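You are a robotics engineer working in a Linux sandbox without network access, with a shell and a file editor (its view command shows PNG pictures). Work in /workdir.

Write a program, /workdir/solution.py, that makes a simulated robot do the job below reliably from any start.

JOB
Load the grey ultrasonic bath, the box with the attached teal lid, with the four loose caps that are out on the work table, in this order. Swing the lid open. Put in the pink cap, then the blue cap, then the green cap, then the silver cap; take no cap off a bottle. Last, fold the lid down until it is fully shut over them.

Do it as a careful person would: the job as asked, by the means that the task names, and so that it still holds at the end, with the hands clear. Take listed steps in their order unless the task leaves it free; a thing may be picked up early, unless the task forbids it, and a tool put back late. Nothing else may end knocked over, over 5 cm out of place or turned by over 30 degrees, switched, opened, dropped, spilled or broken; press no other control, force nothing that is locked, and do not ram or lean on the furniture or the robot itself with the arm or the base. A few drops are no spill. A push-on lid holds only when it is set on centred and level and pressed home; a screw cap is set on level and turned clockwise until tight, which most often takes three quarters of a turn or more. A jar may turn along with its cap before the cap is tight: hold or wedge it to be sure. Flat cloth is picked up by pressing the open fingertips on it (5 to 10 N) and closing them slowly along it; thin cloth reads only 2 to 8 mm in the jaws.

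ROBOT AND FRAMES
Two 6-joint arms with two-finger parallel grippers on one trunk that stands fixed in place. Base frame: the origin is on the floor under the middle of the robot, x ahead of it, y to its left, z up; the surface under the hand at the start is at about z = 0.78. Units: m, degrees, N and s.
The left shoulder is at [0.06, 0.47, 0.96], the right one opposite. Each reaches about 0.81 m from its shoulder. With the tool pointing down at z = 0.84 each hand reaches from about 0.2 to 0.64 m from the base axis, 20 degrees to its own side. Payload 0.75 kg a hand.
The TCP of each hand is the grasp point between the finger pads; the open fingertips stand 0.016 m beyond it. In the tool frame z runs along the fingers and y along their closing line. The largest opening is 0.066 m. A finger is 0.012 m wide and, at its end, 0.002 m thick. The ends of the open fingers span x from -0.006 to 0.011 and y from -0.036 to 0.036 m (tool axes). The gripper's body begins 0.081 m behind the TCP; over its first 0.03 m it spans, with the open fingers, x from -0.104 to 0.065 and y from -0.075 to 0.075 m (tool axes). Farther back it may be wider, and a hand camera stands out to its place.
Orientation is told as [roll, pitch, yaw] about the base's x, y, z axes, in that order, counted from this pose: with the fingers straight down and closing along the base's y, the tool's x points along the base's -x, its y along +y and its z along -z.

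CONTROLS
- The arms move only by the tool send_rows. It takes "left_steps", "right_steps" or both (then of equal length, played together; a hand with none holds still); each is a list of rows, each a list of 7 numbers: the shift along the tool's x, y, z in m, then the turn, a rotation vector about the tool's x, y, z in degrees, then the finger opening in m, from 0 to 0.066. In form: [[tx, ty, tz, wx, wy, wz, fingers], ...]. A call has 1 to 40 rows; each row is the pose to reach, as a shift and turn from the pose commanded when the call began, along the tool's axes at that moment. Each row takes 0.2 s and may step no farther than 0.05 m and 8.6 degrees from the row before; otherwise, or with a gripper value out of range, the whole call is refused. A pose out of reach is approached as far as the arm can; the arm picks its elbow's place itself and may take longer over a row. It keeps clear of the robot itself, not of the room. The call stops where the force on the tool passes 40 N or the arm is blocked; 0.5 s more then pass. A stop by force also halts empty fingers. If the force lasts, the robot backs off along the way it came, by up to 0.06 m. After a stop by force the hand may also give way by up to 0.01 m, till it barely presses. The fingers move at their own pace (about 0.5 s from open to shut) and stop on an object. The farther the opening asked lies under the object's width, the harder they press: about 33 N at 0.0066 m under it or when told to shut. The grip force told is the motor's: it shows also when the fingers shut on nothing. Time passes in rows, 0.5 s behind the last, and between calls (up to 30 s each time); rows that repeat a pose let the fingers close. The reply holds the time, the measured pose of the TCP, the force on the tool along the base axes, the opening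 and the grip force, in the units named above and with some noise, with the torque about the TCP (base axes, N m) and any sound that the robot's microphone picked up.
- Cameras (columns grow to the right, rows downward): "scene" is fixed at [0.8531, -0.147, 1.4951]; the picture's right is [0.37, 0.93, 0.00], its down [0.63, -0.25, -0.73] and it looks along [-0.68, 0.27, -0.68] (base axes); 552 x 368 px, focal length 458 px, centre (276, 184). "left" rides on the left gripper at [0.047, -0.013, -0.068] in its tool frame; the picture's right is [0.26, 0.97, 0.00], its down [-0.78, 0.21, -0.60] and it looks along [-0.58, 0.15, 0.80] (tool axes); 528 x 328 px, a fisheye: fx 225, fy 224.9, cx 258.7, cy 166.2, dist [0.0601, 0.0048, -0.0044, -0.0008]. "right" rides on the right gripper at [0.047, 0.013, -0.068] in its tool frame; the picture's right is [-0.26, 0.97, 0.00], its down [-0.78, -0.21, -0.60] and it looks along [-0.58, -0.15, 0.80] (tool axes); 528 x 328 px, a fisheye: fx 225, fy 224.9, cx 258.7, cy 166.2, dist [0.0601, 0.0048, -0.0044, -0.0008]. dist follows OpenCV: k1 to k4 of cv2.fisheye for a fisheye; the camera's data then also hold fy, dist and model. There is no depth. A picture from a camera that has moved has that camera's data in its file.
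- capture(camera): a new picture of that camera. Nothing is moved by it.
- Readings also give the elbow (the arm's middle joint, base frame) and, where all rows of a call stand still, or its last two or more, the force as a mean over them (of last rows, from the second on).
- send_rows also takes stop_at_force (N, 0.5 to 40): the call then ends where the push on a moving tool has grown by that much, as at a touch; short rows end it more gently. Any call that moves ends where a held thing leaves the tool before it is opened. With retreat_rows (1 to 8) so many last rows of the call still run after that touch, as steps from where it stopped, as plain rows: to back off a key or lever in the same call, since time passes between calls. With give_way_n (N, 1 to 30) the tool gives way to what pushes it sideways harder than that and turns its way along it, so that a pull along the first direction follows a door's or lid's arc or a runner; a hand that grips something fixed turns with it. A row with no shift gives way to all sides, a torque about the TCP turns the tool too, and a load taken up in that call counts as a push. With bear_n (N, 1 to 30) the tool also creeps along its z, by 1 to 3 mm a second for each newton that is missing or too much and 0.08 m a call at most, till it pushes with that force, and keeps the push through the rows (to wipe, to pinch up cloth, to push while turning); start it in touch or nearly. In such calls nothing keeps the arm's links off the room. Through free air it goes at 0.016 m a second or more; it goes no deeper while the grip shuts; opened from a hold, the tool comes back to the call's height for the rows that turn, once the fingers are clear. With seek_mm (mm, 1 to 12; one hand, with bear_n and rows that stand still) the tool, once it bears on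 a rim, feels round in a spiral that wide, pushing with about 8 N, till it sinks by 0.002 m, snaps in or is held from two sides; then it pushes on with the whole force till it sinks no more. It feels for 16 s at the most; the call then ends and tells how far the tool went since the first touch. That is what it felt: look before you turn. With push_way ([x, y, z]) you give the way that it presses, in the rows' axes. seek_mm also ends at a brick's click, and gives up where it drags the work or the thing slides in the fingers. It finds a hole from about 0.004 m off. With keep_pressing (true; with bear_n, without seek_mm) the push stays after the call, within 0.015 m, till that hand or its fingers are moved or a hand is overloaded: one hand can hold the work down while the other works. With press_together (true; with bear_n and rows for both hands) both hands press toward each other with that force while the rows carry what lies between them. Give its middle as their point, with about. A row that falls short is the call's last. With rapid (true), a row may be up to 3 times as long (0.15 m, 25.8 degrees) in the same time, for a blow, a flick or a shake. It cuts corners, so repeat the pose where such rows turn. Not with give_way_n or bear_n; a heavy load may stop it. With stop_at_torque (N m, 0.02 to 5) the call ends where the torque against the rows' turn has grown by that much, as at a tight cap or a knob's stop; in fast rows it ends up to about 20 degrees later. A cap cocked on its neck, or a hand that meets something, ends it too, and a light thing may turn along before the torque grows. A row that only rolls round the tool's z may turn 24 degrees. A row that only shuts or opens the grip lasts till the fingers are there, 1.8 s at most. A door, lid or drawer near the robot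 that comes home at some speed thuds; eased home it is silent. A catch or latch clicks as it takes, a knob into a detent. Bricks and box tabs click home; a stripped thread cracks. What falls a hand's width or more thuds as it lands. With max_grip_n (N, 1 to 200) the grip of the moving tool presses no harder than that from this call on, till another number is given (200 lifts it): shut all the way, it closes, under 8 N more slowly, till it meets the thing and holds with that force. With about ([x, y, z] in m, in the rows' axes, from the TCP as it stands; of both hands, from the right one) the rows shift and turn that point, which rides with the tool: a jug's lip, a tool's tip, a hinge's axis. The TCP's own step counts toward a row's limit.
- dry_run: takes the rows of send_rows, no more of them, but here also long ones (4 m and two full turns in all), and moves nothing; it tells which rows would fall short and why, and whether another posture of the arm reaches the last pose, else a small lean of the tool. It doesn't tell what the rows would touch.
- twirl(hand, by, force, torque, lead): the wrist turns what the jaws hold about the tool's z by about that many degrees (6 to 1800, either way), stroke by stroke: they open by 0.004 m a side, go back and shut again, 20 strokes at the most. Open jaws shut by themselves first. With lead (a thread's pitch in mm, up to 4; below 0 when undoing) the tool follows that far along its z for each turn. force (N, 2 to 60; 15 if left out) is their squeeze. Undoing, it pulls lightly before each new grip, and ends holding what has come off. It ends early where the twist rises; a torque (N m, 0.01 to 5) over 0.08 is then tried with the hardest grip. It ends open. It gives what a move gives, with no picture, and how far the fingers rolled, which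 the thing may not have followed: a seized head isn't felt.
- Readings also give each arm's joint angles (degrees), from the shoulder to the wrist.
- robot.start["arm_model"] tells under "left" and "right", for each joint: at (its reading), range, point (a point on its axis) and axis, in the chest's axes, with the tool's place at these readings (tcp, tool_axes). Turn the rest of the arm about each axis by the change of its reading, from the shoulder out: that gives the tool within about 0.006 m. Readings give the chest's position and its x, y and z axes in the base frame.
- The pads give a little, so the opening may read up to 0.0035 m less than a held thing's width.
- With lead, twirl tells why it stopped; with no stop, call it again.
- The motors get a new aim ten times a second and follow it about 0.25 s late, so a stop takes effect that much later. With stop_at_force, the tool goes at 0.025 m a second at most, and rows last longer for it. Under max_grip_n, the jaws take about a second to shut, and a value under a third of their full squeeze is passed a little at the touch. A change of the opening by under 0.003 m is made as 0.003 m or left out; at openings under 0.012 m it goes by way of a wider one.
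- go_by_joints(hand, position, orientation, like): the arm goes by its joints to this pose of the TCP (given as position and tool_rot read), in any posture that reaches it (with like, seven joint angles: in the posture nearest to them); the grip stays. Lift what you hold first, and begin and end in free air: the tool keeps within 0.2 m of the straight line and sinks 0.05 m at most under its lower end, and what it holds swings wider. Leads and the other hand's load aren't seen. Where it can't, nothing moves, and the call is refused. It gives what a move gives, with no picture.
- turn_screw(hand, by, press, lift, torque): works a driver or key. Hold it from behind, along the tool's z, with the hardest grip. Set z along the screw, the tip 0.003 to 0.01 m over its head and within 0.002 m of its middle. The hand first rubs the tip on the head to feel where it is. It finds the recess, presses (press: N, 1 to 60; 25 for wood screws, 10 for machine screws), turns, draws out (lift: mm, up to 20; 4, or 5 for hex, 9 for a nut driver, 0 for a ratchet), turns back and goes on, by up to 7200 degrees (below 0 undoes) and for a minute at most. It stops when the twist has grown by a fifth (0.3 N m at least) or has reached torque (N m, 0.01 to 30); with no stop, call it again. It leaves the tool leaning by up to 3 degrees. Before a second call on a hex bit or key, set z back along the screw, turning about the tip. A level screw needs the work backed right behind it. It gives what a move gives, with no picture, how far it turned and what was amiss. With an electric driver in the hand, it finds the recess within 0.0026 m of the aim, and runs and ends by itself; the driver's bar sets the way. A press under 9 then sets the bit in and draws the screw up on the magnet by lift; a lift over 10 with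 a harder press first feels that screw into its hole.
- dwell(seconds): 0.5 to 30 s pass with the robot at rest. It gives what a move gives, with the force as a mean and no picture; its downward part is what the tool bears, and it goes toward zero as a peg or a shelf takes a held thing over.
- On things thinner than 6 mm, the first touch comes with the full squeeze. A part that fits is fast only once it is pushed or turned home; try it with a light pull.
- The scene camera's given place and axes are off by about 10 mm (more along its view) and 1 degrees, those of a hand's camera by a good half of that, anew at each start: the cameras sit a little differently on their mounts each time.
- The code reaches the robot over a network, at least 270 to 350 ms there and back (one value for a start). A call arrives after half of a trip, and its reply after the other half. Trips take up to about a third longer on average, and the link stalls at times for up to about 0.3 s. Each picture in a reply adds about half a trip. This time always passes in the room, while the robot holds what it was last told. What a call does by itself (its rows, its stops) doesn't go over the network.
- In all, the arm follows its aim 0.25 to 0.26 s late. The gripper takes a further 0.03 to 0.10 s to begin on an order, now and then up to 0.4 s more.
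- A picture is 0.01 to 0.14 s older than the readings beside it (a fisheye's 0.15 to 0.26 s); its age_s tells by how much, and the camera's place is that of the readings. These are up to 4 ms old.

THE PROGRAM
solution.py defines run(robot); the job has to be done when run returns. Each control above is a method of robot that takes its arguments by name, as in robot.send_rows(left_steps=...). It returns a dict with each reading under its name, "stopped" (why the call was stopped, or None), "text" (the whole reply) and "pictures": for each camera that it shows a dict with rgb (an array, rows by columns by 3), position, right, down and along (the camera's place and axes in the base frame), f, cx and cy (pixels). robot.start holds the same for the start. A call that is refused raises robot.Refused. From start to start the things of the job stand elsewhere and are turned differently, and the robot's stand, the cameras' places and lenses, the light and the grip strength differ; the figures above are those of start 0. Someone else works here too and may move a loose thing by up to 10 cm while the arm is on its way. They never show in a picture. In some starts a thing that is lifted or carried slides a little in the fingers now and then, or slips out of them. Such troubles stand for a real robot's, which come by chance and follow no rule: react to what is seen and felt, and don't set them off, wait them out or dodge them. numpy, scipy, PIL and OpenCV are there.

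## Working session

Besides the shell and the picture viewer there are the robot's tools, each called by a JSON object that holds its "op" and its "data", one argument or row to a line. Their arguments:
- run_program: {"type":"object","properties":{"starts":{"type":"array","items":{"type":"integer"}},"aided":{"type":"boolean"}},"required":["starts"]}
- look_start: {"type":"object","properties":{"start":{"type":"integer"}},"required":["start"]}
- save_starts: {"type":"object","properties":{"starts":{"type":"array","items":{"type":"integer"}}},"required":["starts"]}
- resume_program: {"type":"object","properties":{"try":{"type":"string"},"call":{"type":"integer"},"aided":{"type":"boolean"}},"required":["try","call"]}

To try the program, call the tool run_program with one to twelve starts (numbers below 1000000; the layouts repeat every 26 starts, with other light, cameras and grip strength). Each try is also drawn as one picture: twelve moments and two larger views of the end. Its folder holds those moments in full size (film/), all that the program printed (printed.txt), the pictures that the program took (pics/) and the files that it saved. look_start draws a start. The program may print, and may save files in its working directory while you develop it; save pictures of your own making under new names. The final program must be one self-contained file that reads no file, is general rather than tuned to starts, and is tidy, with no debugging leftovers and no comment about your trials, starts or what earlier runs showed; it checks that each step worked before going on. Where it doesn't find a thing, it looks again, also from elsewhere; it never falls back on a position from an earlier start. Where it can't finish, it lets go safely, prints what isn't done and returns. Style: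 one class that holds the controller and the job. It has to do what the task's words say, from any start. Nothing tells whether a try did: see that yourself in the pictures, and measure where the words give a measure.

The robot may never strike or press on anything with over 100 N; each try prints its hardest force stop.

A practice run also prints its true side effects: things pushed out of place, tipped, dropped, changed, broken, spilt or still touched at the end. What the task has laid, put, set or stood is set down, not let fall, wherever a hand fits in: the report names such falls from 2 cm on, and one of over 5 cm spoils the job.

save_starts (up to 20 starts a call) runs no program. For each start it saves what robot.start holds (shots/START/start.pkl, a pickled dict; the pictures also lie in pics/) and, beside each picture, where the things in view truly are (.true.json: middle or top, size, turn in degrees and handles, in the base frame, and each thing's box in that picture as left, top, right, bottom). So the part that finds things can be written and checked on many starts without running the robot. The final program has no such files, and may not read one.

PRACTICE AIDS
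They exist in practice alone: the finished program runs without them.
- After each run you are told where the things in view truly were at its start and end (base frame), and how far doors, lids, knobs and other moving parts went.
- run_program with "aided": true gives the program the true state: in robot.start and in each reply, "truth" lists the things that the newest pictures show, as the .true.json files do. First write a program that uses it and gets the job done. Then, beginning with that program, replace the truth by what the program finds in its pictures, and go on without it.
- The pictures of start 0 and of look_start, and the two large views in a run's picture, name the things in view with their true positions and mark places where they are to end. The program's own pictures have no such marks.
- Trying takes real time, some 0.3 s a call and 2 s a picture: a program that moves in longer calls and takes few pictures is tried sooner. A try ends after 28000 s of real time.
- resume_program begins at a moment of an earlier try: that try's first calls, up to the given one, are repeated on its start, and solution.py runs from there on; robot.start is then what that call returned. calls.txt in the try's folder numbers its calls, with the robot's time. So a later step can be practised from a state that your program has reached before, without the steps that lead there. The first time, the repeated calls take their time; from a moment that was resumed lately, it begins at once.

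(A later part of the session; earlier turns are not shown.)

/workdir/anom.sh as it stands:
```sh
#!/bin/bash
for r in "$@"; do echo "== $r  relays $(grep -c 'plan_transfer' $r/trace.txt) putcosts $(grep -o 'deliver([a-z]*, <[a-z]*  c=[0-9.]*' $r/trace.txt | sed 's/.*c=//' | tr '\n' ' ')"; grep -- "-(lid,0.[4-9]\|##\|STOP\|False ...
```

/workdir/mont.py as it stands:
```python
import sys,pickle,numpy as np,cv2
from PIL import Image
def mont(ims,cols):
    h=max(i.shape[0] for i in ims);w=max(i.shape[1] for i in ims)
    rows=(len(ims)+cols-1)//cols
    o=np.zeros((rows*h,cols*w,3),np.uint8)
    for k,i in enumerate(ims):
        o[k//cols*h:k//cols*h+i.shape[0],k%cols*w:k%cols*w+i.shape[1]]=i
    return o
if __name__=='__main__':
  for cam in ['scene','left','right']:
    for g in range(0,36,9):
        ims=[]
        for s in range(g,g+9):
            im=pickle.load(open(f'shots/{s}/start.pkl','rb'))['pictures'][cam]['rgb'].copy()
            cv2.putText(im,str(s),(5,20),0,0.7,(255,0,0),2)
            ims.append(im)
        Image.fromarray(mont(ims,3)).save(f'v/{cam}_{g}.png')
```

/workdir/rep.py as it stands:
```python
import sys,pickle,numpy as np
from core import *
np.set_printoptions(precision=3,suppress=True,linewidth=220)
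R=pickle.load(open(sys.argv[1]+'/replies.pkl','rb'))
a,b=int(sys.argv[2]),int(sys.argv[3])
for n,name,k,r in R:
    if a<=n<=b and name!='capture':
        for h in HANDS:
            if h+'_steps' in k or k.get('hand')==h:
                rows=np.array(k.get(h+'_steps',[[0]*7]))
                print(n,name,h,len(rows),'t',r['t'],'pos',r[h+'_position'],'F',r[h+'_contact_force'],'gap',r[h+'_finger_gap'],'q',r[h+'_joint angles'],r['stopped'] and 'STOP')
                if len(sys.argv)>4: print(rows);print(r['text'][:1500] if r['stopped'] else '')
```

{"op": "run_program", "data": {
  "starts": [1041,1044,1045,1046,1047,1048,1049,1050,1051,1052,1055,1057],
  "aided": false
}}

```text
start 1041: the program ran to its end; ended at 406 s after 154 calls; force stops 0; side effects: none; picture: runs/020_start1041/film.png
truly, at the start (base frame, m): bath lid middle [0.412, 0.044, 0.903], turned to -0.0 degrees (shut 0.0, open 100.0); spray cap middle [0.49, 0.2, 0.794], turned -90.0 degrees; spray cap middle [0.45, -0.1, 0.794], turned -90.0 degrees; spray cap middle [0.41, 0.2, 0.794], turned -90.0 degrees; roll-on cap middle [0.38, -0.1, 0.794], turned -90.0 degrees; bath start button middle [0.34, 0.05, 0.836], slid to -0.0 (shut 0.0, open 0.003); ultrasonic bath middle [0.415, 0.041, 0.842], turned -130.0 degrees; ultrasonic bath cord middle [0.469, -0.18, 0.792]
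truly, at the end (base frame, m): bath lid middle [0.412, 0.043, 0.903], turned to -0.0 degrees (shut 0.0, open 100.0); spray cap middle [0.435, 0.06, 0.849], turned -45.0 degrees; bath top [0.413, 0.042, 0.835], turned -131.0 degrees; spray cap middle [0.401, 0.039, 0.849], turned 144.0 degrees; spray cap middle [0.395, 0.002, 0.849], turned -87.0 degrees; roll-on cap middle [0.426, 0.029, 0.849], turned -141.0 degrees; ultrasonic bath cord middle [0.468, -0.18, 0.792]
truly, parts that move: bath lid turns from 0 (shut) to 100 (open) degrees: -0 at the start, -0 to 100 on the way, -0 at the end; bath start button slides from 0 (shut) to 3 (open) mm: -0 at the start, -0 to -0 on the way, -0 at the end
The four caps are in the bath and its lid is shut.
calls 154 t 405.7 real 957 cpu 40 {'go_by_joints': 8, 'send_rows': 792, 'capture': 115}

start 1044: the program ran to its end; ended at 420 s after 154 calls; force stops 0; side effects: none; picture: runs/020_start1044/film.png
truly, at the start (base frame, m): bath lid middle [0.413, 0.053, 0.903], turned to -0.0 degrees (shut 0.0, open 100.0); spray cap middle [0.49, 0.15, 0.794], turned -90.0 degrees; spray cap middle [0.45, -0.15, 0.794], turned -90.0 degrees; spray cap middle [0.41, 0.15, 0.794], turned -90.0 degrees; roll-on cap middle [0.38, -0.15, 0.794], turned -90.0 degrees; bath start button middle [0.362, 0.103, 0.836], slid to -0.0 (shut 0.0, open 0.003); ultrasonic bath middle [0.413, 0.048, 0.842], turned -171.0 degrees; ultrasonic bath cord middle [0.456, -0.141, 0.791]
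truly, at the end (base frame, m): bath lid middle [0.413, 0.053, 0.903], turned to -0.0 degrees (shut 0.0, open 100.0); spray cap middle [0.386, 0.035, 0.849], turned -103.0 degrees; bath top [0.413, 0.051, 0.835], turned -171.0 degrees; spray cap middle [0.401, 0.067, 0.849], turned -36.0 degrees; spray cap middle [0.444, 0.043, 0.849], turned -96.0 degrees; bath start button middle [0.362, 0.103, 0.836], slid to -0.0 (shut 0.0, open 0.003)
truly, parts that move: bath lid turns from 0 (shut) to 100 (open) degrees: -0 at the start, -0 to 98.7 on the way, -0 at the end; bath start button slides from 0 (shut) to 3 (open) mm: -0 at the start, -0 to -0 on the way, -0 at the end
The four caps are in the bath and its lid is shut.
calls 154 t 420.1 real 1009 cpu 53 {'go_by_joints': 8, 'send_rows': 826, 'capture': 119}

start 1045: the program ran to its end; ended at 427 s after 157 calls; force stops 0; side effects: none; picture: runs/020_start1045/film.png
truly, at the start (base frame, m): bath lid middle [0.453, 0.035, 0.903], turned to -0.0 degrees (shut 0.0, open 100.0); spray cap middle [0.49, 0.2, 0.794], turned -90.0 degrees; spray cap middle [0.45, -0.1, 0.794], turned -90.0 degrees; spray cap middle [0.41, 0.2, 0.794], turned -90.0 degrees; roll-on cap middle [0.38, -0.1, 0.794], turned -90.0 degrees; bath start button middle [0.405, -0.019, 0.836], slid to -0.0 (shut 0.0, open 0.003); ultrasonic bath middle [0.458, 0.036, 0.842], turned -78.0 degrees; ultrasonic bath cord middle [0.529, -0.161, 0.795]
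truly, at the end (base frame, m): bath lid middle [0.453, 0.035, 0.903], turned to -0.0 degrees (shut 0.0, open 100.0)
truly, parts that move: bath lid turns from 0 (shut) to 100 (open) degrees: -0 at the start, -0 to 99.3 on the way, -0 at the end; bath start button slides from 0 (shut) to 3 (open) mm: -0 at the start, -0 to -0 on the way, -0 at the end
The four caps are in the bath and its lid is shut.
calls 157 t 427.1 real 1036 cpu 47 {'go_by_joints': 8, 'send_rows': 852, 'capture': 121}

start 1046: the program ran to its end; ended at 411 s after 156 calls; force stops 0; side effects: none; picture: runs/020_start1046/film.png
truly, at the start (base frame, m): bath lid middle [0.396, 0.007, 0.903], turned to -0.0 degrees (shut 0.0, open 100.0); spray cap middle [0.49, 0.15, 0.794], turned -90.0 degrees; spray cap middle [0.45, -0.15, 0.794], turned -90.0 degrees; spray cap middle [0.41, 0.15, 0.794], turned -90.0 degrees; roll-on cap middle [0.38, -0.15, 0.794], turned -90.0 degrees; bath start button middle [0.427, -0.057, 0.836], slid to -0.0 (shut 0.0, open 0.003); ultrasonic bath middle [0.397, 0.012, 0.842], turned -10.0 degrees; ultrasonic bath cord middle [0.557, -0.082, 0.791]
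truly, at the end (base frame, m): bath lid middle [0.396, 0.007, 0.903], turned to -0.0 degrees (shut 0.0, open 100.0); bath top [0.396, 0.009, 0.835], turned -10.0 degrees
truly, parts that move: bath lid turns from 0 (shut) to 100 (open) degrees: -0 at the start, -0 to 100 on the way, -0 at the end; bath start button slides from 0 (shut) to 3 (open) mm: -0 at the start, -0 to -0 on the way, -0 at the end
The four caps are in the bath and its lid is shut.
calls 156 t 411.3 real 956 cpu 51 {'go_by_joints': 7, 'send_rows': 756, 'capture': 134}

start 1047: the program ran to its end; ended at 462 s after 176 calls; force stops 0; side effects: none; picture: runs/020_start1047/film.png
truly, at the start (base frame, m): bath lid middle [0.435, 0.004, 0.903], turned to -0.0 degrees (shut 0.0, open 100.0); spray cap middle [0.49, 0.15, 0.794], turned -90.0 degrees; spray cap middle [0.45, -0.15, 0.794], turned -90.0 degrees; spray cap middle [0.41, 0.15, 0.794], turned -90.0 degrees; roll-on cap middle [0.38, -0.15, 0.794], turned -90.0 degrees; bath start button middle [0.444, 0.076, 0.836], slid to -0.0 (shut 0.0, open 0.003); ultrasonic bath cord middle [0.459, -0.126, 0.791]; ultrasonic bath middle [0.432, 0.001, 0.842], turned 137.0 degrees; ultrasonic bath plug middle [0.647, -0.25, 0.801], turned -90.0 degrees
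truly, at the end (base frame, m): bath lid middle [0.435, 0.004, 0.903], turned to -0.0 degrees (shut 0.0, open 100.0); spray cap middle [0.438, -0.021, 0.849], turned -122.0 degrees; bath top [0.434, 0.003, 0.835], turned 137.0 degrees; spray cap middle [0.427, 0.02, 0.849], turned -57.0 degrees; spray cap middle [0.408, 0.003, 0.849], turned -160.0 degrees; roll-on cap middle [0.465, -0.005, 0.849], turned -73.0 degrees
truly, parts that move: bath lid turns from 0 (shut) to 100 (open) degrees: -0 at the start, -0 to 100 on the way, -0 at the end; bath start button slides from 0 (shut) to 3 (open) mm: -0 at the start, -0 to -0 on the way, -0 at the end
The four caps are in the bath and its lid is shut.
calls 176 t 461.6 real 1052 cpu 52 {'go_by_joints': 6, 'send_rows': 847, 'capture': 137}

start 1048: the program ran to its end; ended at 427 s after 162 calls; force stops 0; side effects: none; picture: runs/020_start1048/film.png
truly, at the start (base frame, m): bath lid middle [0.351, 0.0, 0.903], turned to -0.0 degrees (shut 0.0, open 100.0); spray cap middle [0.49, 0.15, 0.794], turned -90.0 degrees; spray cap middle [0.45, -0.15, 0.794], turned -90.0 degrees; spray cap middle [0.41, 0.15, 0.794], turned -90.0 degrees; roll-on cap middle [0.38, -0.15, 0.794], turned -90.0 degrees; bath start button middle [0.293, 0.042, 0.836], slid to -0.0 (shut 0.0, open 0.003); ultrasonic bath middle [0.353, -0.005, 0.842], turned -162.0 degrees; ultrasonic bath cord middle [0.436, -0.173, 0.791]
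truly, at the end (base frame, m): bath lid middle [0.352, -0.002, 0.903], turned to -0.0 degrees (shut 0.0, open 100.0); spray cap middle [0.381, -0.012, 0.849], turned -91.0 degrees; bath top [0.353, -0.003, 0.835], turned -163.0 degrees; spray cap middle [0.326, 0.001, 0.849], turned 129.0 degrees; spray cap middle [0.323, -0.03, 0.849], turned -12.0 degrees; ultrasonic bath cord middle [0.436, -0.173, 0.791]
truly, parts that move: bath lid turns from 0 (shut) to 100 (open) degrees: -0 at the start, -0 to 100 on the way, -0 at the end; bath start button slides from 0 (shut) to 3 (open) mm: -0 at the start, -0 to -0 on the way, -0 at the end
The four caps are in the bath and its lid is shut.
calls 162 t 426.5 real 1013 cpu 39 {'go_by_joints': 8, 'send_rows': 827, 'capture': 133}

start 1049: the program ran to its end; ended at 431 s after 163 calls; force stops 0; side effects: none; picture: runs/020_start1049/film.png
truly, at the start (base frame, m): bath lid middle [0.365, 0.001, 0.903], turned to -0.0 degrees (shut 0.0, open 100.0); spray cap middle [0.49, 0.15, 0.794], turned -90.0 degrees; spray cap middle [0.45, -0.15, 0.794], turned -90.0 degrees; spray cap middle [0.41, 0.15, 0.794], turned -90.0 degrees; roll-on cap middle [0.38, -0.15, 0.794], turned -90.0 degrees; ultrasonic bath middle [0.367, 0.006, 0.842], turned -25.0 degrees; bath start button middle [0.379, -0.069, 0.836], slid to -0.0 (shut 0.0, open 0.003); ultrasonic bath cord middle [0.553, -0.089, 0.791]
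truly, at the end (base frame, m): bath lid middle [0.366, 0.003, 0.903], turned to -0.0 degrees (shut 0.0, open 100.0); bath top [0.366, 0.004, 0.835], turned -24.0 degrees
truly, parts that move: bath lid turns from 0 (shut) to 100 (open) degrees: -0 at the start, -0 to 99.6 on the way, -0 at the end; bath start button slides from 0 (shut) to 3 (open) mm: -0 at the start, -0 to -0 on the way, -0 at the end
The four caps are in the bath and its lid is shut.
calls 163 t 430.7 real 981 cpu 40 {'go_by_joints': 8, 'send_rows': 791, 'capture': 131}

start 1050: the program ran to its end; ended at 528 s after 190 calls; force stops 0; side effects: none; picture: runs/020_start1050/film.png
truly, at the start (base frame, m): bath lid middle [0.509, 0.045, 0.903], turned to -0.0 degrees (shut 0.0, open 100.0); spray cap middle [0.54, 0.2, 0.794], turned -90.0 degrees; spray cap middle [0.5, -0.1, 0.794], turned -90.0 degrees; spray cap middle [0.46, 0.2, 0.794], turned -90.0 degrees; roll-on cap middle [0.43, -0.1, 0.794], turned -90.0 degrees; bath start button middle [0.439, 0.032, 0.836], slid to -0.0 (shut 0.0, open 0.003); ultrasonic bath middle [0.514, 0.043, 0.842], turned -116.0 degrees; ultrasonic bath cord middle [0.55, -0.183, 0.795]
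truly, at the end (base frame, m): bath lid middle [0.511, 0.043, 0.903], turned to -0.0 degrees (shut 0.0, open 100.0)
truly, parts that move: bath lid turns from 0 (shut) to 100 (open) degrees: -0 at the start, -0 to 100 on the way, -0 at the end; bath start button slides from 0 (shut) to 3 (open) mm: -0 at the start, -0 to -0 on the way, -0 at the end
The four caps are in the bath and its lid is shut.
calls 190 t 528.1 real 1214 cpu 64 {'go_by_joints': 7, 'send_rows': 998, 'capture': 138}

start 1051: the program ran to its end; ended at 425 s after 149 calls; force stops 0; side effects: none; picture: runs/020_start1051/film.png
truly, at the start (base frame, m): bath lid middle [0.428, 0.048, 0.903], turned to -0.0 degrees (shut 0.0, open 100.0); spray cap middle [0.49, 0.15, 0.794], turned -90.0 degrees; spray cap middle [0.45, -0.151, 0.794], turned -90.0 degrees; spray cap middle [0.41, 0.15, 0.794], turned -90.0 degrees; roll-on cap middle [0.38, -0.15, 0.794], turned -90.0 degrees; bath start button middle [0.38, 0.101, 0.836], slid to -0.0 (shut 0.0, open 0.003); ultrasonic bath middle [0.428, 0.043, 0.842], turned -174.0 degrees; ultrasonic bath cord middle [0.457, -0.142, 0.791]
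truly, at the end (base frame, m): bath lid middle [0.428, 0.048, 0.903], turned to -0.0 degrees (shut 0.0, open 100.0); spray cap middle [0.405, 0.03, 0.849], turned -113.0 degrees; bath top [0.428, 0.046, 0.835], turned -174.0 degrees; spray cap middle [0.414, 0.063, 0.849], turned -149.0 degrees; spray cap middle [0.451, 0.034, 0.849], turned -105.0 degrees; roll-on cap middle [0.458, 0.071, 0.849], turned -10.0 degrees; bath start button middle [0.38, 0.101, 0.836], slid to -0.0 (shut 0.0, open 0.003)
truly, parts that move: bath lid turns from 0 (shut) to 100 (open) degrees: -0 at the start, -0 to 100 on the way, -0 at the end; bath start button slides from 0 (shut) to 3 (open) mm: -0 at the start, -0 to -0 on the way, -0 at the end
The four caps are in the bath and its lid is shut.
calls 149 t 425.1 real 964 cpu 51 {'go_by_joints': 6, 'send_rows': 784, 'capture': 121}

start 1052: the program ran to its end; ended at 464 s after 170 calls; force stops 0; side effects: none; picture: runs/020_start1052/film.png
truly, at the start (base frame, m): bath lid middle [0.502, 0.025, 0.903], turned to -0.0 degrees (shut 0.0, open 100.0); spray cap middle [0.49, 0.15, 0.794], turned -90.0 degrees; spray cap middle [0.45, -0.15, 0.794], turned -90.0 degrees; spray cap middle [0.41, 0.15, 0.794], turned -90.0 degrees; roll-on cap middle [0.38, -0.15, 0.794], turned -90.0 degrees; ultrasonic bath middle [0.497, 0.023, 0.842], turned 110.0 degrees; ultrasonic bath cord middle [0.491, -0.094, 0.791]; ultrasonic bath plug middle [0.645, -0.25, 0.801], turned -89.0 degrees
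truly, at the end (base frame, m): bath lid middle [0.502, 0.028, 0.903], turned to -0.0 degrees (shut 0.0, open 100.0); bath top [0.5, 0.027, 0.835], turned 112.0 degrees
truly, parts that move: bath lid turns from 0 (shut) to 100 (open) degrees: -0 at the start, -0 to 100 on the way, -0 at the end
The four caps are in the bath and its lid is shut.
calls 170 t 463.5 real 1055 cpu 61 {'go_by_joints': 6, 'send_rows': 839, 'capture': 144}

start 1055: the program ran to its end; ended at 478 s after 195 calls; force stops 0; side effects: none; picture: runs/020_start1055/film.png
truly, at the start (base frame, m): bath lid middle [0.506, 0.031, 0.903], turned to -0.0 degrees (shut 0.0, open 100.0); spray cap middle [0.54, 0.15, 0.794], turned -90.0 degrees; spray cap middle [0.5, -0.15, 0.794], turned -90.0 degrees; spray cap middle [0.46, 0.15, 0.794], turned -90.0 degrees; roll-on cap middle [0.43, -0.15, 0.794], turned -90.0 degrees; bath start button middle [0.458, 0.084, 0.836], slid to -0.0 (shut 0.0, open 0.003); ultrasonic bath cord middle [0.518, -0.158, 0.792]; ultrasonic bath middle [0.506, 0.026, 0.842], turned -174.0 degrees
truly, at the end (base frame, m): bath lid middle [0.506, 0.03, 0.903], turned to -0.0 degrees (shut 0.0, open 100.0); spray cap middle [0.532, 0.012, 0.849], turned -65.0 degrees; bath top [0.506, 0.029, 0.835], turned -174.0 degrees; spray cap middle [0.49, 0.012, 0.849], turned 57.0 degrees; spray cap middle [0.488, 0.046, 0.849], turned -88.0 degrees; roll-on cap middle [0.455, 0.012, 0.849], turned -124.0 degrees
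truly, parts that move: bath lid turns from 0 (shut) to 100 (open) degrees: -0 at the start, -0 to 96.6 on the way, -0 at the end; bath start button slides from 0 (shut) to 3 (open) mm: -0 at the start, -0 to -0 on the way, -0 at the end
188 heard: thud
The four caps are in the bath and its lid is shut.
calls 195 t 478.0 real 1071 cpu 55 {'go_by_joints': 7, 'send_rows': 862, 'capture': 144}

start 1057: the program ran to its end; ended at 499 s after 192 calls; force stops 0; side effects: none; picture: runs/020_start1057/film.png
truly, at the start (base frame, m): bath lid middle [0.483, -0.04, 0.903], turned to -0.0 degrees (shut 0.0, open 100.0); spray cap middle [0.49, 0.1, 0.794], turned -90.0 degrees; spray cap middle [0.45, -0.2, 0.794], turned -90.0 degrees; spray cap middle [0.41, 0.1, 0.794], turned -90.0 degrees; roll-on cap middle [0.38, -0.2, 0.794], turned -90.0 degrees; bath start button middle [0.495, -0.11, 0.836], slid to -0.0 (shut 0.0, open 0.003); ultrasonic bath middle [0.485, -0.035, 0.842], turned -26.0 degrees; ultrasonic bath cord middle [0.585, -0.158, 0.791]
truly, at the end (base frame, m): bath lid middle [0.483, -0.039, 0.903], turned to -0.0 degrees (shut 0.0, open 100.0); bath top [0.484, -0.038, 0.835], turned -26.0 degrees
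truly, parts that move: bath lid turns from 0 (shut) to 100 (open) degrees: -0 at the start, -0 to 100 on the way, -0 at the end; bath start button slides from 0 (shut) to 3 (open) mm: -0 at the start, -0 to -0 on the way, -0 at the end
The four caps are in the bath and its lid is shut.
calls 192 t 498.8 real 1110 cpu 52 {'go_by_joints': 7, 'send_rows': 912, 'capture': 133}
```

```bash
cd /workdir && ./anom.sh runs/020_* ; python3 lasttank.py runs/020_*; cat lasttank.py
```

```text
== runs/020_start1041  relays 4 putcosts 4.0 9.1 9.5 11.2 
 57 154.5 cap_stays(pink, left, False) = True [0.2s]
 78 209.8 cap_stays(blue, right, False) = True [0.4s]
 98 265.1 cap_stays(green, left, False) = True [0.3s]
 119 316.8 cap_stays(silver, right, False) = True [0.3s]
== runs/020_start1044  relays 4 putcosts 1.4 16.1 1.7 23.3 
 59 159.4 cap_stays(pink, left, False) = True [0.2s]
 77 204.7 cap_stays(blue, right, False) = True [0.4s]
 98 256.8 cap_stays(green, left, False) = True [0.3s]
 117 310.1 cap_stays(silver, right, False) = True [0.3s]
== runs/020_start1045  relays 4 putcosts 2.0 3.1 9.1 11.8 
 48 131.5 look[17] scene ['blue'] bath(0.4430,0.0312,-77.8) lid 97.0 | -(lid,0.65,3.7) -(lid,0.64,0.5) -(lid,0.64,0.4) -(lid,0.64,0.0) pink:0.30 +(blue,0.92,0.1) blue:0.7
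 58 161.6 cap_stays(pink, left, False) = True [0.3s]
 64 182.5 look[22] scene ['blue'] bath(0.4425,0.0304,-77.3) lid 97.8 | -(lid,0.46,2.2) -(lid,0.61,0.5) -(lid,0.62,0.1) -(lid,0.62,0.0) +(blue,0.92,0.1) blue:0.79 
 79 216.1 cap_stays(blue, right, False) = True [0.4s]
 85 237.8 look[27] scene [] bath(0.4420,0.0294,-77.6) lid 97.8 | -(lid,0.39,1.2) -(lid,0.64,0.5) -(lid,0.64,0.1) -(lid,0.64,0.0) 
 101 275.8 cap_stays(green, left, False) = True [0.2s]
 107 295.8 look[32] scene [] bath(0.4419,0.0302,-77.6) lid 98.0 | -(lid,0.46,2.8) -(lid,0.61,0.4) -(lid,0.61,0.0) -(lid,0.61,0.0) 
 120 332.5 cap_stays(silver, right, False) = True [0.4s]
 125 343.6 look[37] scene ['green'] bath(0.4422,0.0304,-77.5) lid 97.9 | -(lid,0.44,2.0) -(lid,0.62,0.5) -(lid,0.62,0.1) -(lid,0.62,0.0) +(green,0.46,0.7) green:0.65
 143 389.9 look[40] scene ['green'] bath(0.4421,0.0305,-77.6) lid 97.9 | -(lid,0.43,1.3) -(lid,0.65,0.4) -(lid,0.65,0.1) -(lid,0.58,0.0) +(green,0.62,0.2) green:0.76 
== runs/020_start1046  relays 4 putcosts 9.2 1.7 10.9 4.2 
 48 125.9 look[17] scene ['blue', 'green', 'pink'] bath(0.3958,0.0098,-10.1) lid 97.0 | -(lid,0.44,2.6) -(lid,0.43,0.9) -(lid,0.35,0.2) -(lid,0.36,0.3) +(pink,0.96,0.6) p
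 58 161.3 cap_stays(pink, left, False) = True [0.3s]
 79 213.8 cap_stays(blue, right, False) = True [0.4s]
 84 226.1 look[27] scene ['green'] bath(0.3966,0.0069,-10.3) lid 96.0 | -(lid,0.51,3.2) -(lid,0.5,1.1) -(lid,0.46,0.0) -(lid,0.29,0.4) pink:0.36 +(green,0.96,0.0) green:0
 97 264.4 cap_stays(green, left, False) = True [0.2s]
 118 321.8 cap_stays(silver, right, False) = True [0.3s]
 123 332.5 look[37] scene ['green'] bath(0.3972,0.0085,-10.2) lid 95.9 | -(lid,0.47,5.1) -(lid,0.46,1.1) -(lid,0.26,0.2) -(lid,0.46,0.0) pink:0.34 blue:0.34 -None -(green
 139 366.1 look[41] scene ['green'] bath(0.3971,0.0085,-10.1) lid 95.8 | -(lid,0.42,3.3) -(lid,0.46,0.4) -(lid,0.47,0.0) -(lid,0.5,0.0) pink:0.47 blue:0.34 -(green,0.38,0
== runs/020_start1047  relays 5 putcosts 2.8 0.4 7.0 9.1 12.5 
 59 161.7 cap_stays(pink, left, False) = True [0.3s]
 80 211.2 cap_stays(blue, right, False) = True [0.5s]
 100 263.0 cap_stays(blue, left, False) = True [0.3s]
 118 305.7 cap_stays(green, left, False) = True [0.2s]
 137 351.8 cap_stays(silver, right, False) = True [0.4s]
== runs/020_start1048  relays 4 putcosts 2.0 4.3 6.1 7.3 
 19 39.9 look[8] left ['green'] bath(0.3621,0.0040,-161.2) lid -0.4 | -(lid,0.47,1.0) blue:0.05 +(green,0.75,1.0) green:0.75 silver:0.20
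 60 173.7 cap_stays(pink, left, False) = True [0.3s]
 83 222.4 cap_stays(blue, right, False) = True [0.3s]
 91 246.5 look[28] scene ['green', 'pink'] bath(0.3549,0.0001,-162.3) lid 100.1 | -(lid,0.32,0.6) -(lid,0.4,1.1) -(lid,0.39,2.3) -(lid,0.4,0.1) -(pink,0.38,0.2) pink:0.57
 106 280.8 cap_stays(green, left, False) = True [0.2s]
 125 324.5 cap_stays(silver, right, False) = True [1.1s]
== runs/020_start1049  relays 4 putcosts 2.9 7.3 7.2 9.4 
 47 123.5 look[17] scene ['blue', 'green', 'pink'] bath(0.3664,0.0080,-24.9) lid 97.0 | -(lid,0.6,2.5) -(lid,0.58,0.3) -(lid,0.6,0.5) -(lid,0.58,0.0) +(pink,1.0,0.1) pink
 58 161.3 cap_stays(pink, left, False) = True [0.4s]
 64 182.6 look[22] scene ['blue', 'green'] bath(0.3679,0.0054,-25.3) lid 98.7 | -(lid,0.61,2.8) -(lid,0.62,0.3) -(lid,0.61,0.1) -(lid,0.62,0.0) +(blue,0.88,0.3) blue:0.84
 82 222.5 cap_stays(blue, right, False) = True [0.4s]
 90 247.8 look[27] scene ['green', 'pink'] bath(0.3680,0.0052,-25.2) lid 98.8 | -(lid,0.6,2.9) -(lid,0.58,0.3) -(lid,0.57,0.2) -(lid,0.56,0.0) +(pink,0.54,0.2) pink:0.85 
 108 289.3 cap_stays(green, left, False) = True [0.2s]
 114 310.3 look[32] scene ['pink'] bath(0.3678,0.0049,-25.1) lid 98.8 | -(lid,0.61,2.7) -(lid,0.61,0.3) -(lid,0.61,0.0) -(lid,0.6,0.0) +(pink,0.58,0.2) pink:0.80 blue:0.2
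 128 344.1 cap_stays(silver, right, False) = True [0.3s]
 134 356.7 look[37] scene ['green', 'pink'] bath(0.3675,0.0051,-25.1) lid 98.9 | -(lid,0.57,2.6) -(lid,0.6,0.4) -(lid,0.61,0.1) -(lid,0.61,0.0) +(pink,0.83,0.4) pink:0.81
 146 383.8 look[40] scene ['green', 'pink'] bath(0.3674,0.0053,-25.0) lid 98.9 | -(lid,0.58,2.9) -(lid,0.6,0.3) -(lid,0.61,0.0) -(lid,0.61,0.0) +(pink,0.75,0.0) pink:0.64
== runs/020_start1050  relays 5 putcosts 6.8 0.4 4.6 12.8 18.3 
 56 163.2 cap_stays(pink, left, False) = True [0.4s]
 74 210.1 cap_stays(blue, right, False) = True [0.4s]
 96 260.9 cap_stays(blue, left, False) = True [0.3s]
 120 326.7 cap_stays(green, left, False) = True [0.2s]
 142 389.7 cap_stays(silver, right, False) = True [0.4s]
 162 447.6 look[46] right ['blue', 'green', 'silver'] bath(0.5046,0.0366,-117.3) lid 99.8 | -(lid,0.83,2.5) pink:0.36 +(blue,0.54,0.4) blue:0.71 +(green,0.75,0.3) green:0
== runs/020_start1051  relays 4 putcosts 1.4 14.6 1.8 22.6 
 57 175.5 cap_stays(pink, left, False) = True [0.3s]
 75 219.4 cap_stays(blue, right, False) = True [0.4s]
 95 271.5 cap_stays(green, left, False) = True [0.2s]
 113 316.6 cap_stays(silver, right, False) = True [0.4s]
== runs/020_start1052  relays 5 putcosts 9.5 0.0 11.4 11.8 16.7 
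 49 130.6 look[17] scene ['green', 'pink'] bath(0.4955,0.0236,110.0) lid 97.0 | -(lid,0.9,4.2) -(lid,0.9,0.9) -(lid,0.9,1.4) -(lid,0.9,0.1) +(pink,1.0,0.0) pink:0.77 +(gr
 59 161.2 cap_stays(pink, left, False) = True [0.3s]
 64 173.8 look[22] scene ['green'] bath(0.4970,0.0254,111.1) lid 97.1 | -(lid,0.38,1.5) -(lid,0.42,0.1) -(lid,0.42,0.8) -(lid,0.43,0.0) +(green,0.92,0.1) green:0.79 
 77 211.2 cap_stays(blue, right, False) = True [0.4s]
 82 223.9 look[27] scene ['green', 'pink'] bath(0.4978,0.0259,111.3) lid 97.5 | -(lid,0.62,15.6) -(lid,0.74,0.1) -(lid,0.74,1.0) -(lid,0.74,0.0) +(pink,1.0,0.5) pink:0.80
 95 257.7 cap_stays(blue, left, False) = True [0.5s]
 101 275.5 look[32] scene ['green', 'pink'] bath(0.4970,0.0260,111.3) lid 97.4 | -(lid,0.33,5.4) -(lid,0.53,0.6) -(lid,0.51,1.4) -(lid,0.46,0.0) +(pink,1.0,0.0) pink:0.80
 115 308.4 cap_stays(green, left, False) = True [0.2s]
 120 319.8 look[37] scene ['blue', 'pink'] bath(0.4970,0.0260,111.3) lid 97.4 | -(lid,0.42,5.3) -(lid,0.43,0.5) -(lid,0.46,1.7) -(lid,0.46,0.0) +(pink,0.92,0.2) pink:0.76
 133 359.4 cap_stays(silver, left, False) = True [0.3s]
 155 421.4 look[45] scene ['blue', 'green', 'pink'] bath(0.4969,0.0258,111.4) lid 97.7 | -(lid,0.83,14.2) -(lid,0.92,0.2) -(lid,0.92,1.0) -(lid,0.92,0.0) +(pink,0.83,0.2)
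== runs/020_start1055  relays 6 putcosts 2.2 0.0 4.7 14.0 0.2 15.7 
 56 146.1 cap_stays(pink, left, False) = True [0.4s]
 78 198.9 cap_stays(blue, right, False) = True [0.4s]
 97 248.8 cap_stays(blue, left, False) = True [0.2s]
 118 297.2 cap_stays(green, left, False) = True [0.2s]
 138 348.4 cap_stays(silver, right, False) = True [0.4s]
 157 390.1 cap_stays(silver, left, False) = True [0.4s]
 188 466.5 ## heard: thud
== runs/020_start1057  relays 5 putcosts 0.1 7.6 5.9 10.3 18.7 
 50 131.6 look[17] scene ['blue', 'pink'] bath(0.4791,-0.0377,-25.7) lid 97.0 | -(lid,0.67,9.7) -(lid,0.65,1.8) -(lid,0.65,0.4) -(lid,0.64,0.0) +(pink,0.92,0.1) pink:0.75
 60 168.4 cap_stays(pink, left, False) = True [0.3s]
 66 183.6 look[22] scene ['blue'] bath(0.4805,-0.0468,-26.6) lid 98.6 | -(lid,0.64,3.6) -(lid,0.65,1.8) -(lid,0.64,0.0) -(lid,0.65,0.0) +(blue,0.96,0.1) blue:0.85 green:0
 83 222.2 cap_stays(pink, right, False) = True [0.4s]
 89 235.9 look[27] scene ['blue'] bath(0.4792,-0.0473,-26.7) lid 98.6 | -(lid,0.49,3.9) -(lid,0.64,0.9) -(lid,0.67,0.0) -(lid,0.67,0.0) +(blue,0.96,0.1) blue:0.83 green:0
 108 273.5 cap_stays(blue, right, False) = True [0.4s]
 114 286.1 look[32] scene [] bath(0.4808,-0.0448,-26.2) lid 99.6 | -(lid,0.64,0.8) -(lid,0.68,0.8) -(lid,0.64,0.0) -(lid,0.64,0.0) pink:0.21 green:0.34 
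 130 330.4 cap_stays(green, right, False) = True [0.2s]
 136 353.6 look[37] scene ['blue'] bath(0.4824,-0.0424,-26.2) lid 99.7 | -(lid,0.6,3.3) -(lid,0.68,1.0) -(lid,0.64,0.0) -(lid,0.64,0.0) pink:0.18 +(blue,0.71,0.3) blue:0.
 155 398.0 cap_stays(silver, right, False) = True [0.4s]
 161 418.8 look[42] scene ['green'] bath(0.4820,-0.0420,-26.4) lid 99.6 | -(lid,0.58,3.8) -(lid,0.69,1.2) -(lid,0.67,0.0) -(lid,0.67,0.0) pink:0.17 blue:0.44 +(green,0.54
 176 451.1 look[45] scene ['blue', 'green'] bath(0.4818,-0.0421,-26.4) lid 99.6 | -(lid,0.6,4.0) -(lid,0.69,1.1) -(lid,0.65,0.0) -(lid,0.64,0.0) pink:0.16 +(blue,0.5,0.2)
from replay import *
import re,os
ims=[]
for run in sys.argv[1:]:
    t=open(run+'/trace.txt').read();t=t[:t.rindex('set_lid(')]
    i=int(re.findall(r'look\[(\d+)\] (?:left|right)',t)[-1]);L,v=restore(run,i,True)
    c=L.pixels(v,vector(*L.state[:2],TANK_FLOOR+0.01)).round().astype(int)
    im=np.pad(v.lens['rgb'],((100,100),(110,110),(0,0)))[c[1]:c[1]+200,c[0]:c[0]+220]
    im=cv2.resize(im,None,fx=1.6,fy=1.6,interpolation=cv2.INTER_CUBIC);cv2.putText(im,run[5:],(5,20),0,.6,(255,0,0),2);ims.append(im)
cv2.imwrite('v/a.png',mont(ims,4)[...,::-1])Traceback (most recent call last):
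  File "/workdir/lasttank.py", line 6, in <module>
    i=int(re.findall(r'look\[(\d+)\] (?:left|right)',t)[-1]);L,v=restore(run,i,True)
                                                                 ~~~~~~~^^^^^^^^^^^^
  File "/workdir/replay.py", line 11, in restore
    V=views(run);d=V[i];L=BathLoader(NS(start=d['reading']))
                          ~~~~~~~~~~^^^^^^^^^^^^^^^^^^^^^^^^
  File "/workdir/core.py", line 376, in __init__
    self.troubles = (RuntimeError, np.linalg.LinAlgError, robot.Refused)
                                                          ^^^^^^^^^^^^^
AttributeError: 'types.SimpleNamespace' object has no attribute 'Refused'
```

View /workdir/v/a.png

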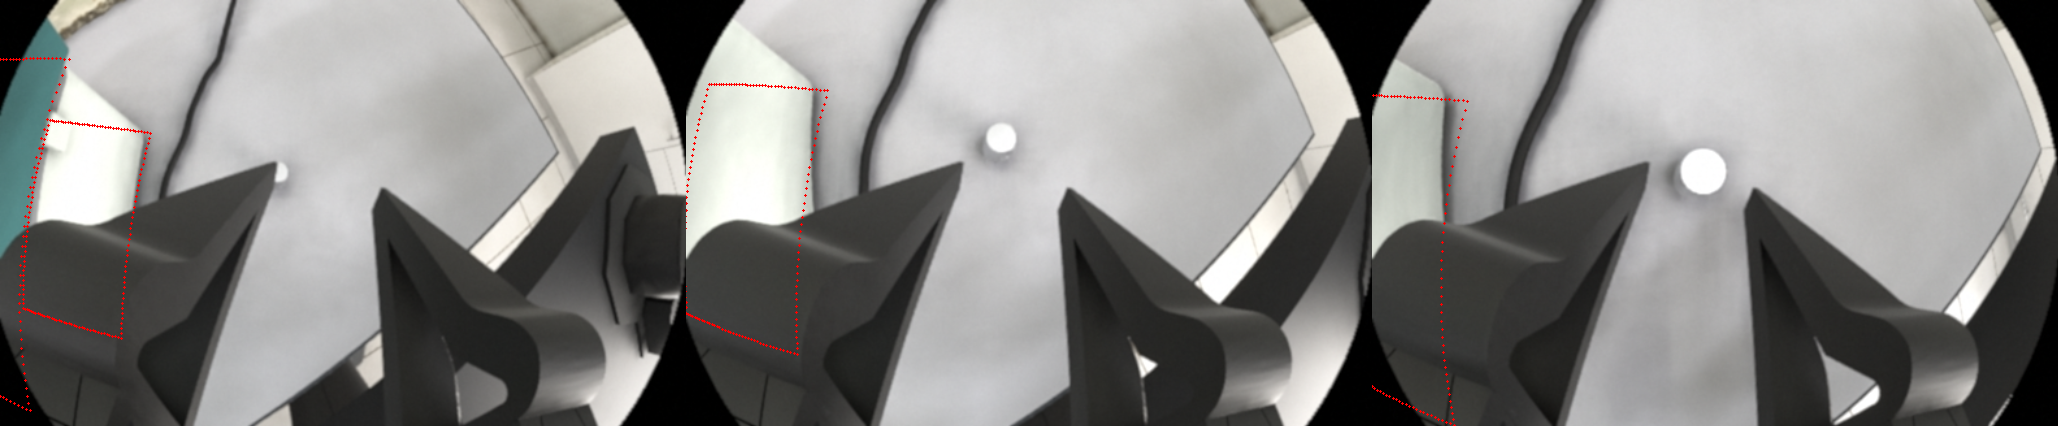

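```bash
cd /workdir && sed -i 's/NS(start=d\[.reading.\])/NS(start=d["reading"],Refused=KeyError)/' replay.py && grep -n "NS(start\|Namespace(start" *.py; rm v/a.png; python3 lasttank.py runs/020_*; ls -l v/a.png
```

```text
edge.py:3:    d,b,caps=truth(s);L=BathLoader(NS(start=d));v=L.prepare('scene',d['pictures']['scene']);L.see_lid(v)
etest.py:4:    d,b,caps=truth(s);log=pickle.load(open(f'runs/009_start{s}/log.pkl','rb'));L=BathLoader(NS(start=d))
ptest.py:3:    d,b,caps=truth(s);L=BathLoader(NS(start=d));L.state[:3]=b;L.bath_known=True
replay.py:11:    V=views(run);d=V[i];L=BathLoader(NS(start=d["reading"],Refused=KeyError))
sheet.py:6:    L=BathLoader(NS(start=d['reading']));L.white=dict(d['white']);L.state=d['after'].copy()
vtest.py:12:    d,b,caps=truth(s);L=BathLoader(NS(start=d));t=time.time()
-rw-r--r-- 1 agent agent 1542053 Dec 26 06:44 v/a.png
```

View /workdir/v/a.png

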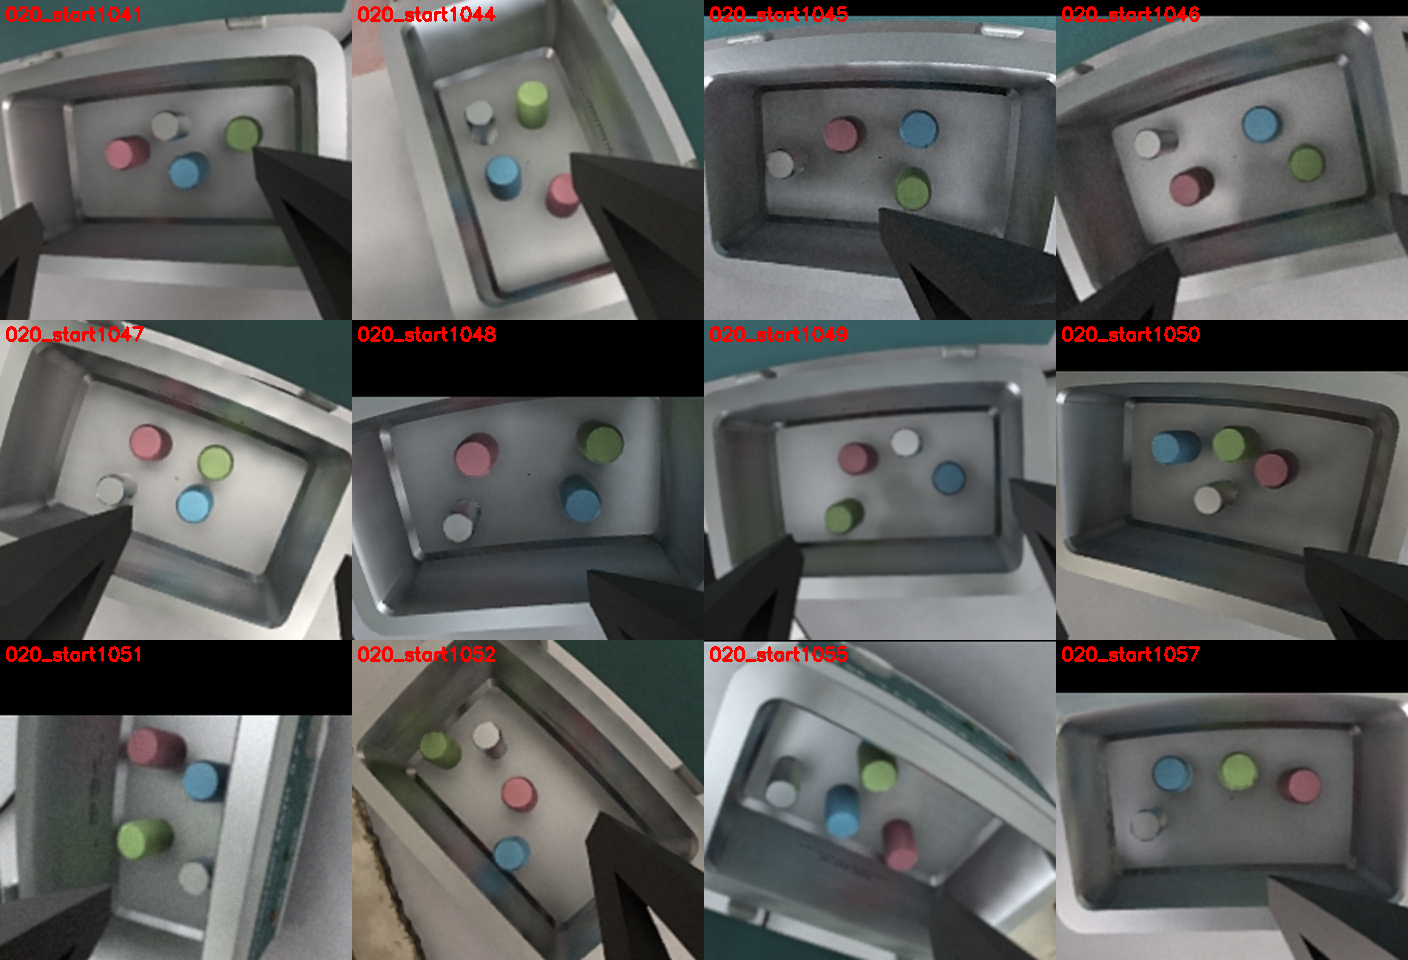

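```bash
cd /workdir && tail -32 runs/020_start1055/trace.txt | cut -c1-210; python3 rep.py runs/020_start1055 180 192
```

```text
 166  408.7       reach left -> True calls 1 miss [-0.9  0.1 -0.8]
 169  413.8       reach left -> True calls 3 miss [-0.1 -0.5  1.5]
 170  415.2       grip(left, 0.0240) = 0.0244 [0.0s]
 171  418.1       = True
 172  419.5     grip(left, 0.0660) = 0.0661 [0.0s]
 173  419.5     look[48] left ['lid', 'pink'] bath(0.5057,0.0345,-172.9) lid 96.2 pT(0.533,0.020) bT(0.491,0.017) gT(0.489,0.051) sT(0.459,0.014) | +(lid,0.79,2.7) +(pink,0.67,0.6) pink:0.73 blue:0.49 green:0.1
 173  419.5     confirm_cap(silver)
 175  423.0       look[49] left ['blue', 'green', 'lid', 'pink', 'silver'] bath(0.5058,0.0345,-172.9) lid 96.2 pT(0.533,0.019) bT(0.491,0.018) gT(0.489,0.052) sT(0.455,0.018) | +(lid,0.44,1.3) +(pink,0.54,1.2) 
 175  423.0 check_load()
 175  423.0 set_lid(-0.0524, fn)
 175  423.0   swing_lid(-0.0524)
 176  427.9     plan_leg(left, bar, -0.0524) = <left bar c=1174.5 [0.28, 0.012, -0.621, -0.655, 1.571, 1.047]> [0.2s]
 176  427.9     plan_leg(right, bar, -0.0524) = <right bar c=2.8 [0.695, 0.0, 0.434, 0.873, 0.174, 0.18]> [0.4s]
 176  427.9     take_lid(<right bar c=2.8 [0.695, 0.0, 0.434, 0.873, 0.174, 0.18]>)
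 178  435.3       grip(right, 0.0660) = 0.0655 [0.0s]
 179  435.3       look[50] scene ['blue', 'lid', 'pink'] bath(0.5058,0.0345,-172.9) lid 96.2 pT(0.533,0.019) bT(0.491,0.018) gT(0.489,0.052) sT(0.455,0.018) | +(lid,0.92,0.1) +(pink,0.96,0.1) pink:0.78 +(blue,1
 180  435.3       look[51] right ['lid'] bath(0.5068,0.0355,-172.8) lid 96.1 pT(0.534,0.020) bT(0.492,0.019) gT(0.490,0.053) sT(0.456,0.019) | +(lid,0.42,13.4) pink:0.00 blue:0.00 green:0.00 silver:0.00
 180  435.3       bath_stays(right) = True [0.4s]
 181  440.0       grip(right, 0.0240) = 0.0238 [0.0s]
 183  443.7       reach right -> True calls 2 miss [1.2 0.1 1.7]
 184  445.5       reach right -> True calls 1 miss [-0.5 -0.2 -1.4]
 185  447.8       grip(right, 0.0000, 8) = 0.0067 [0.0s]
 185  447.8       = True
 185  447.8     carry_lid(right, arr(9, 6), -0.0524)
 188  466.5          ## heard: thud
 188  466.5       = True
 188  466.5     leave_lid(right)
 189  468.0       grip(right, 0.0260) = 0.0261 [0.0s]
 190  470.2   measure_lid()
 191  470.2     look[52] scene ['lid'] bath(0.5081,0.0348,-173.0) lid -0.2 pT(0.534,0.020) bT(0.492,0.019) gT(0.490,0.053) sT(0.456,0.019) | +(lid,0.85,0.7) pink:0.00 blue:0.00 green:0.00 silver:0.00
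 193  474.0     grip(right, 0.0660) = 0.0661 [0.0s]
 194  474.0     look[53] right ['lid'] bath(0.5083,0.0350,-172.8) lid 0.4 pT(0.534,0.020) bT(0.492,0.019) gT(0.490,0.053) sT(0.456,0.019) | +(lid,0.74,3.9) pink:0.00 blue:0.00 green:0.00 silver:0.00
181 send_rows right 2 t 440.0 pos [0.4967, -0.1019, 0.9337] F [-6.6, -3.0, 3.9] gap 0.0238 q [23.6, 58.7, 0.0, 80.6, 124.4, 98.9, -48.5] None
182 send_rows right 6 t 442.1 pos [0.4987, -0.0753, 0.9532] F [-2.7, -2.0, -7.8] gap 0.0238 q [26.2, 57.6, 0.0, 77.4, 126.0, 95.0, -45.6] None
183 send_rows right 4 t 443.7 pos [0.4968, -0.0739, 0.9547] F [15.2, 7.1, -12.4] gap 0.0238 q [26.4, 57.2, 0.0, 78.0, 126.4, 95.0, -46.4] None
184 send_rows right 5 t 445.5 pos [0.4965, -0.0526, 0.9639] F [-1.1, -2.2, -8.6] gap 0.0238 q [28.6, 57.0, 0.0, 75.7, 127.9, 91.8, -45.1] None
185 send_rows right 2 t 447.8 pos [0.4967, -0.0516, 0.9672] F [0.9, 0.3, -1.9] gap 0.0067 q [28.6, 56.8, 0.0, 75.4, 127.6, 91.6, -44.7] None
186 send_rows right 30 t 454.7 pos [0.496, 0.0498, 0.927] F [-15.2, -10.5, 1.5] gap 0.0052 q [40.5, 49.4, 0.0, 51.8, 47.6, 49.2, 11.8] None
187 send_rows right 25 t 460.7 pos [0.4972, 0.0508, 0.9209] F [-6.3, -5.7, 4.3] gap 0.0052 q [41.4, 51.0, 0.0, 47.7, 40.5, 51.4, 17.5] None
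188 send_rows right 25 t 466.5 pos [0.4983, 0.053, 0.9158] F [-13.7, -10.8, 1.3] gap 0.0052 q [42.5, 52.4, 0.0, 44.4, 34.4, 52.7, 22.7] None
189 send_rows right 2 t 468.0 pos [0.4973, 0.0518, 0.9127] F [-21.7, -18.1, 0.2] gap 0.0261 q [42.4, 52.8, 0.0, 43.9, 34.2, 53.8, 22.8] None
190 send_rows right 7 t 470.2 pos [0.4938, 0.0121, 0.955] F [19.9, 18.3, -2.7] gap 0.0264 q [39.5, 42.0, 0.0, 56.4, 36.7, 53.2, 18.1] None
192 send_rows right 4 t 472.6 pos [0.4847, -0.0729, 0.9903] F [19.9, 13.9, 0.8] gap 0.0264 q [33.4, 32.9, 0.0, 62.0, 31.8, 67.9, 21.5] None
```

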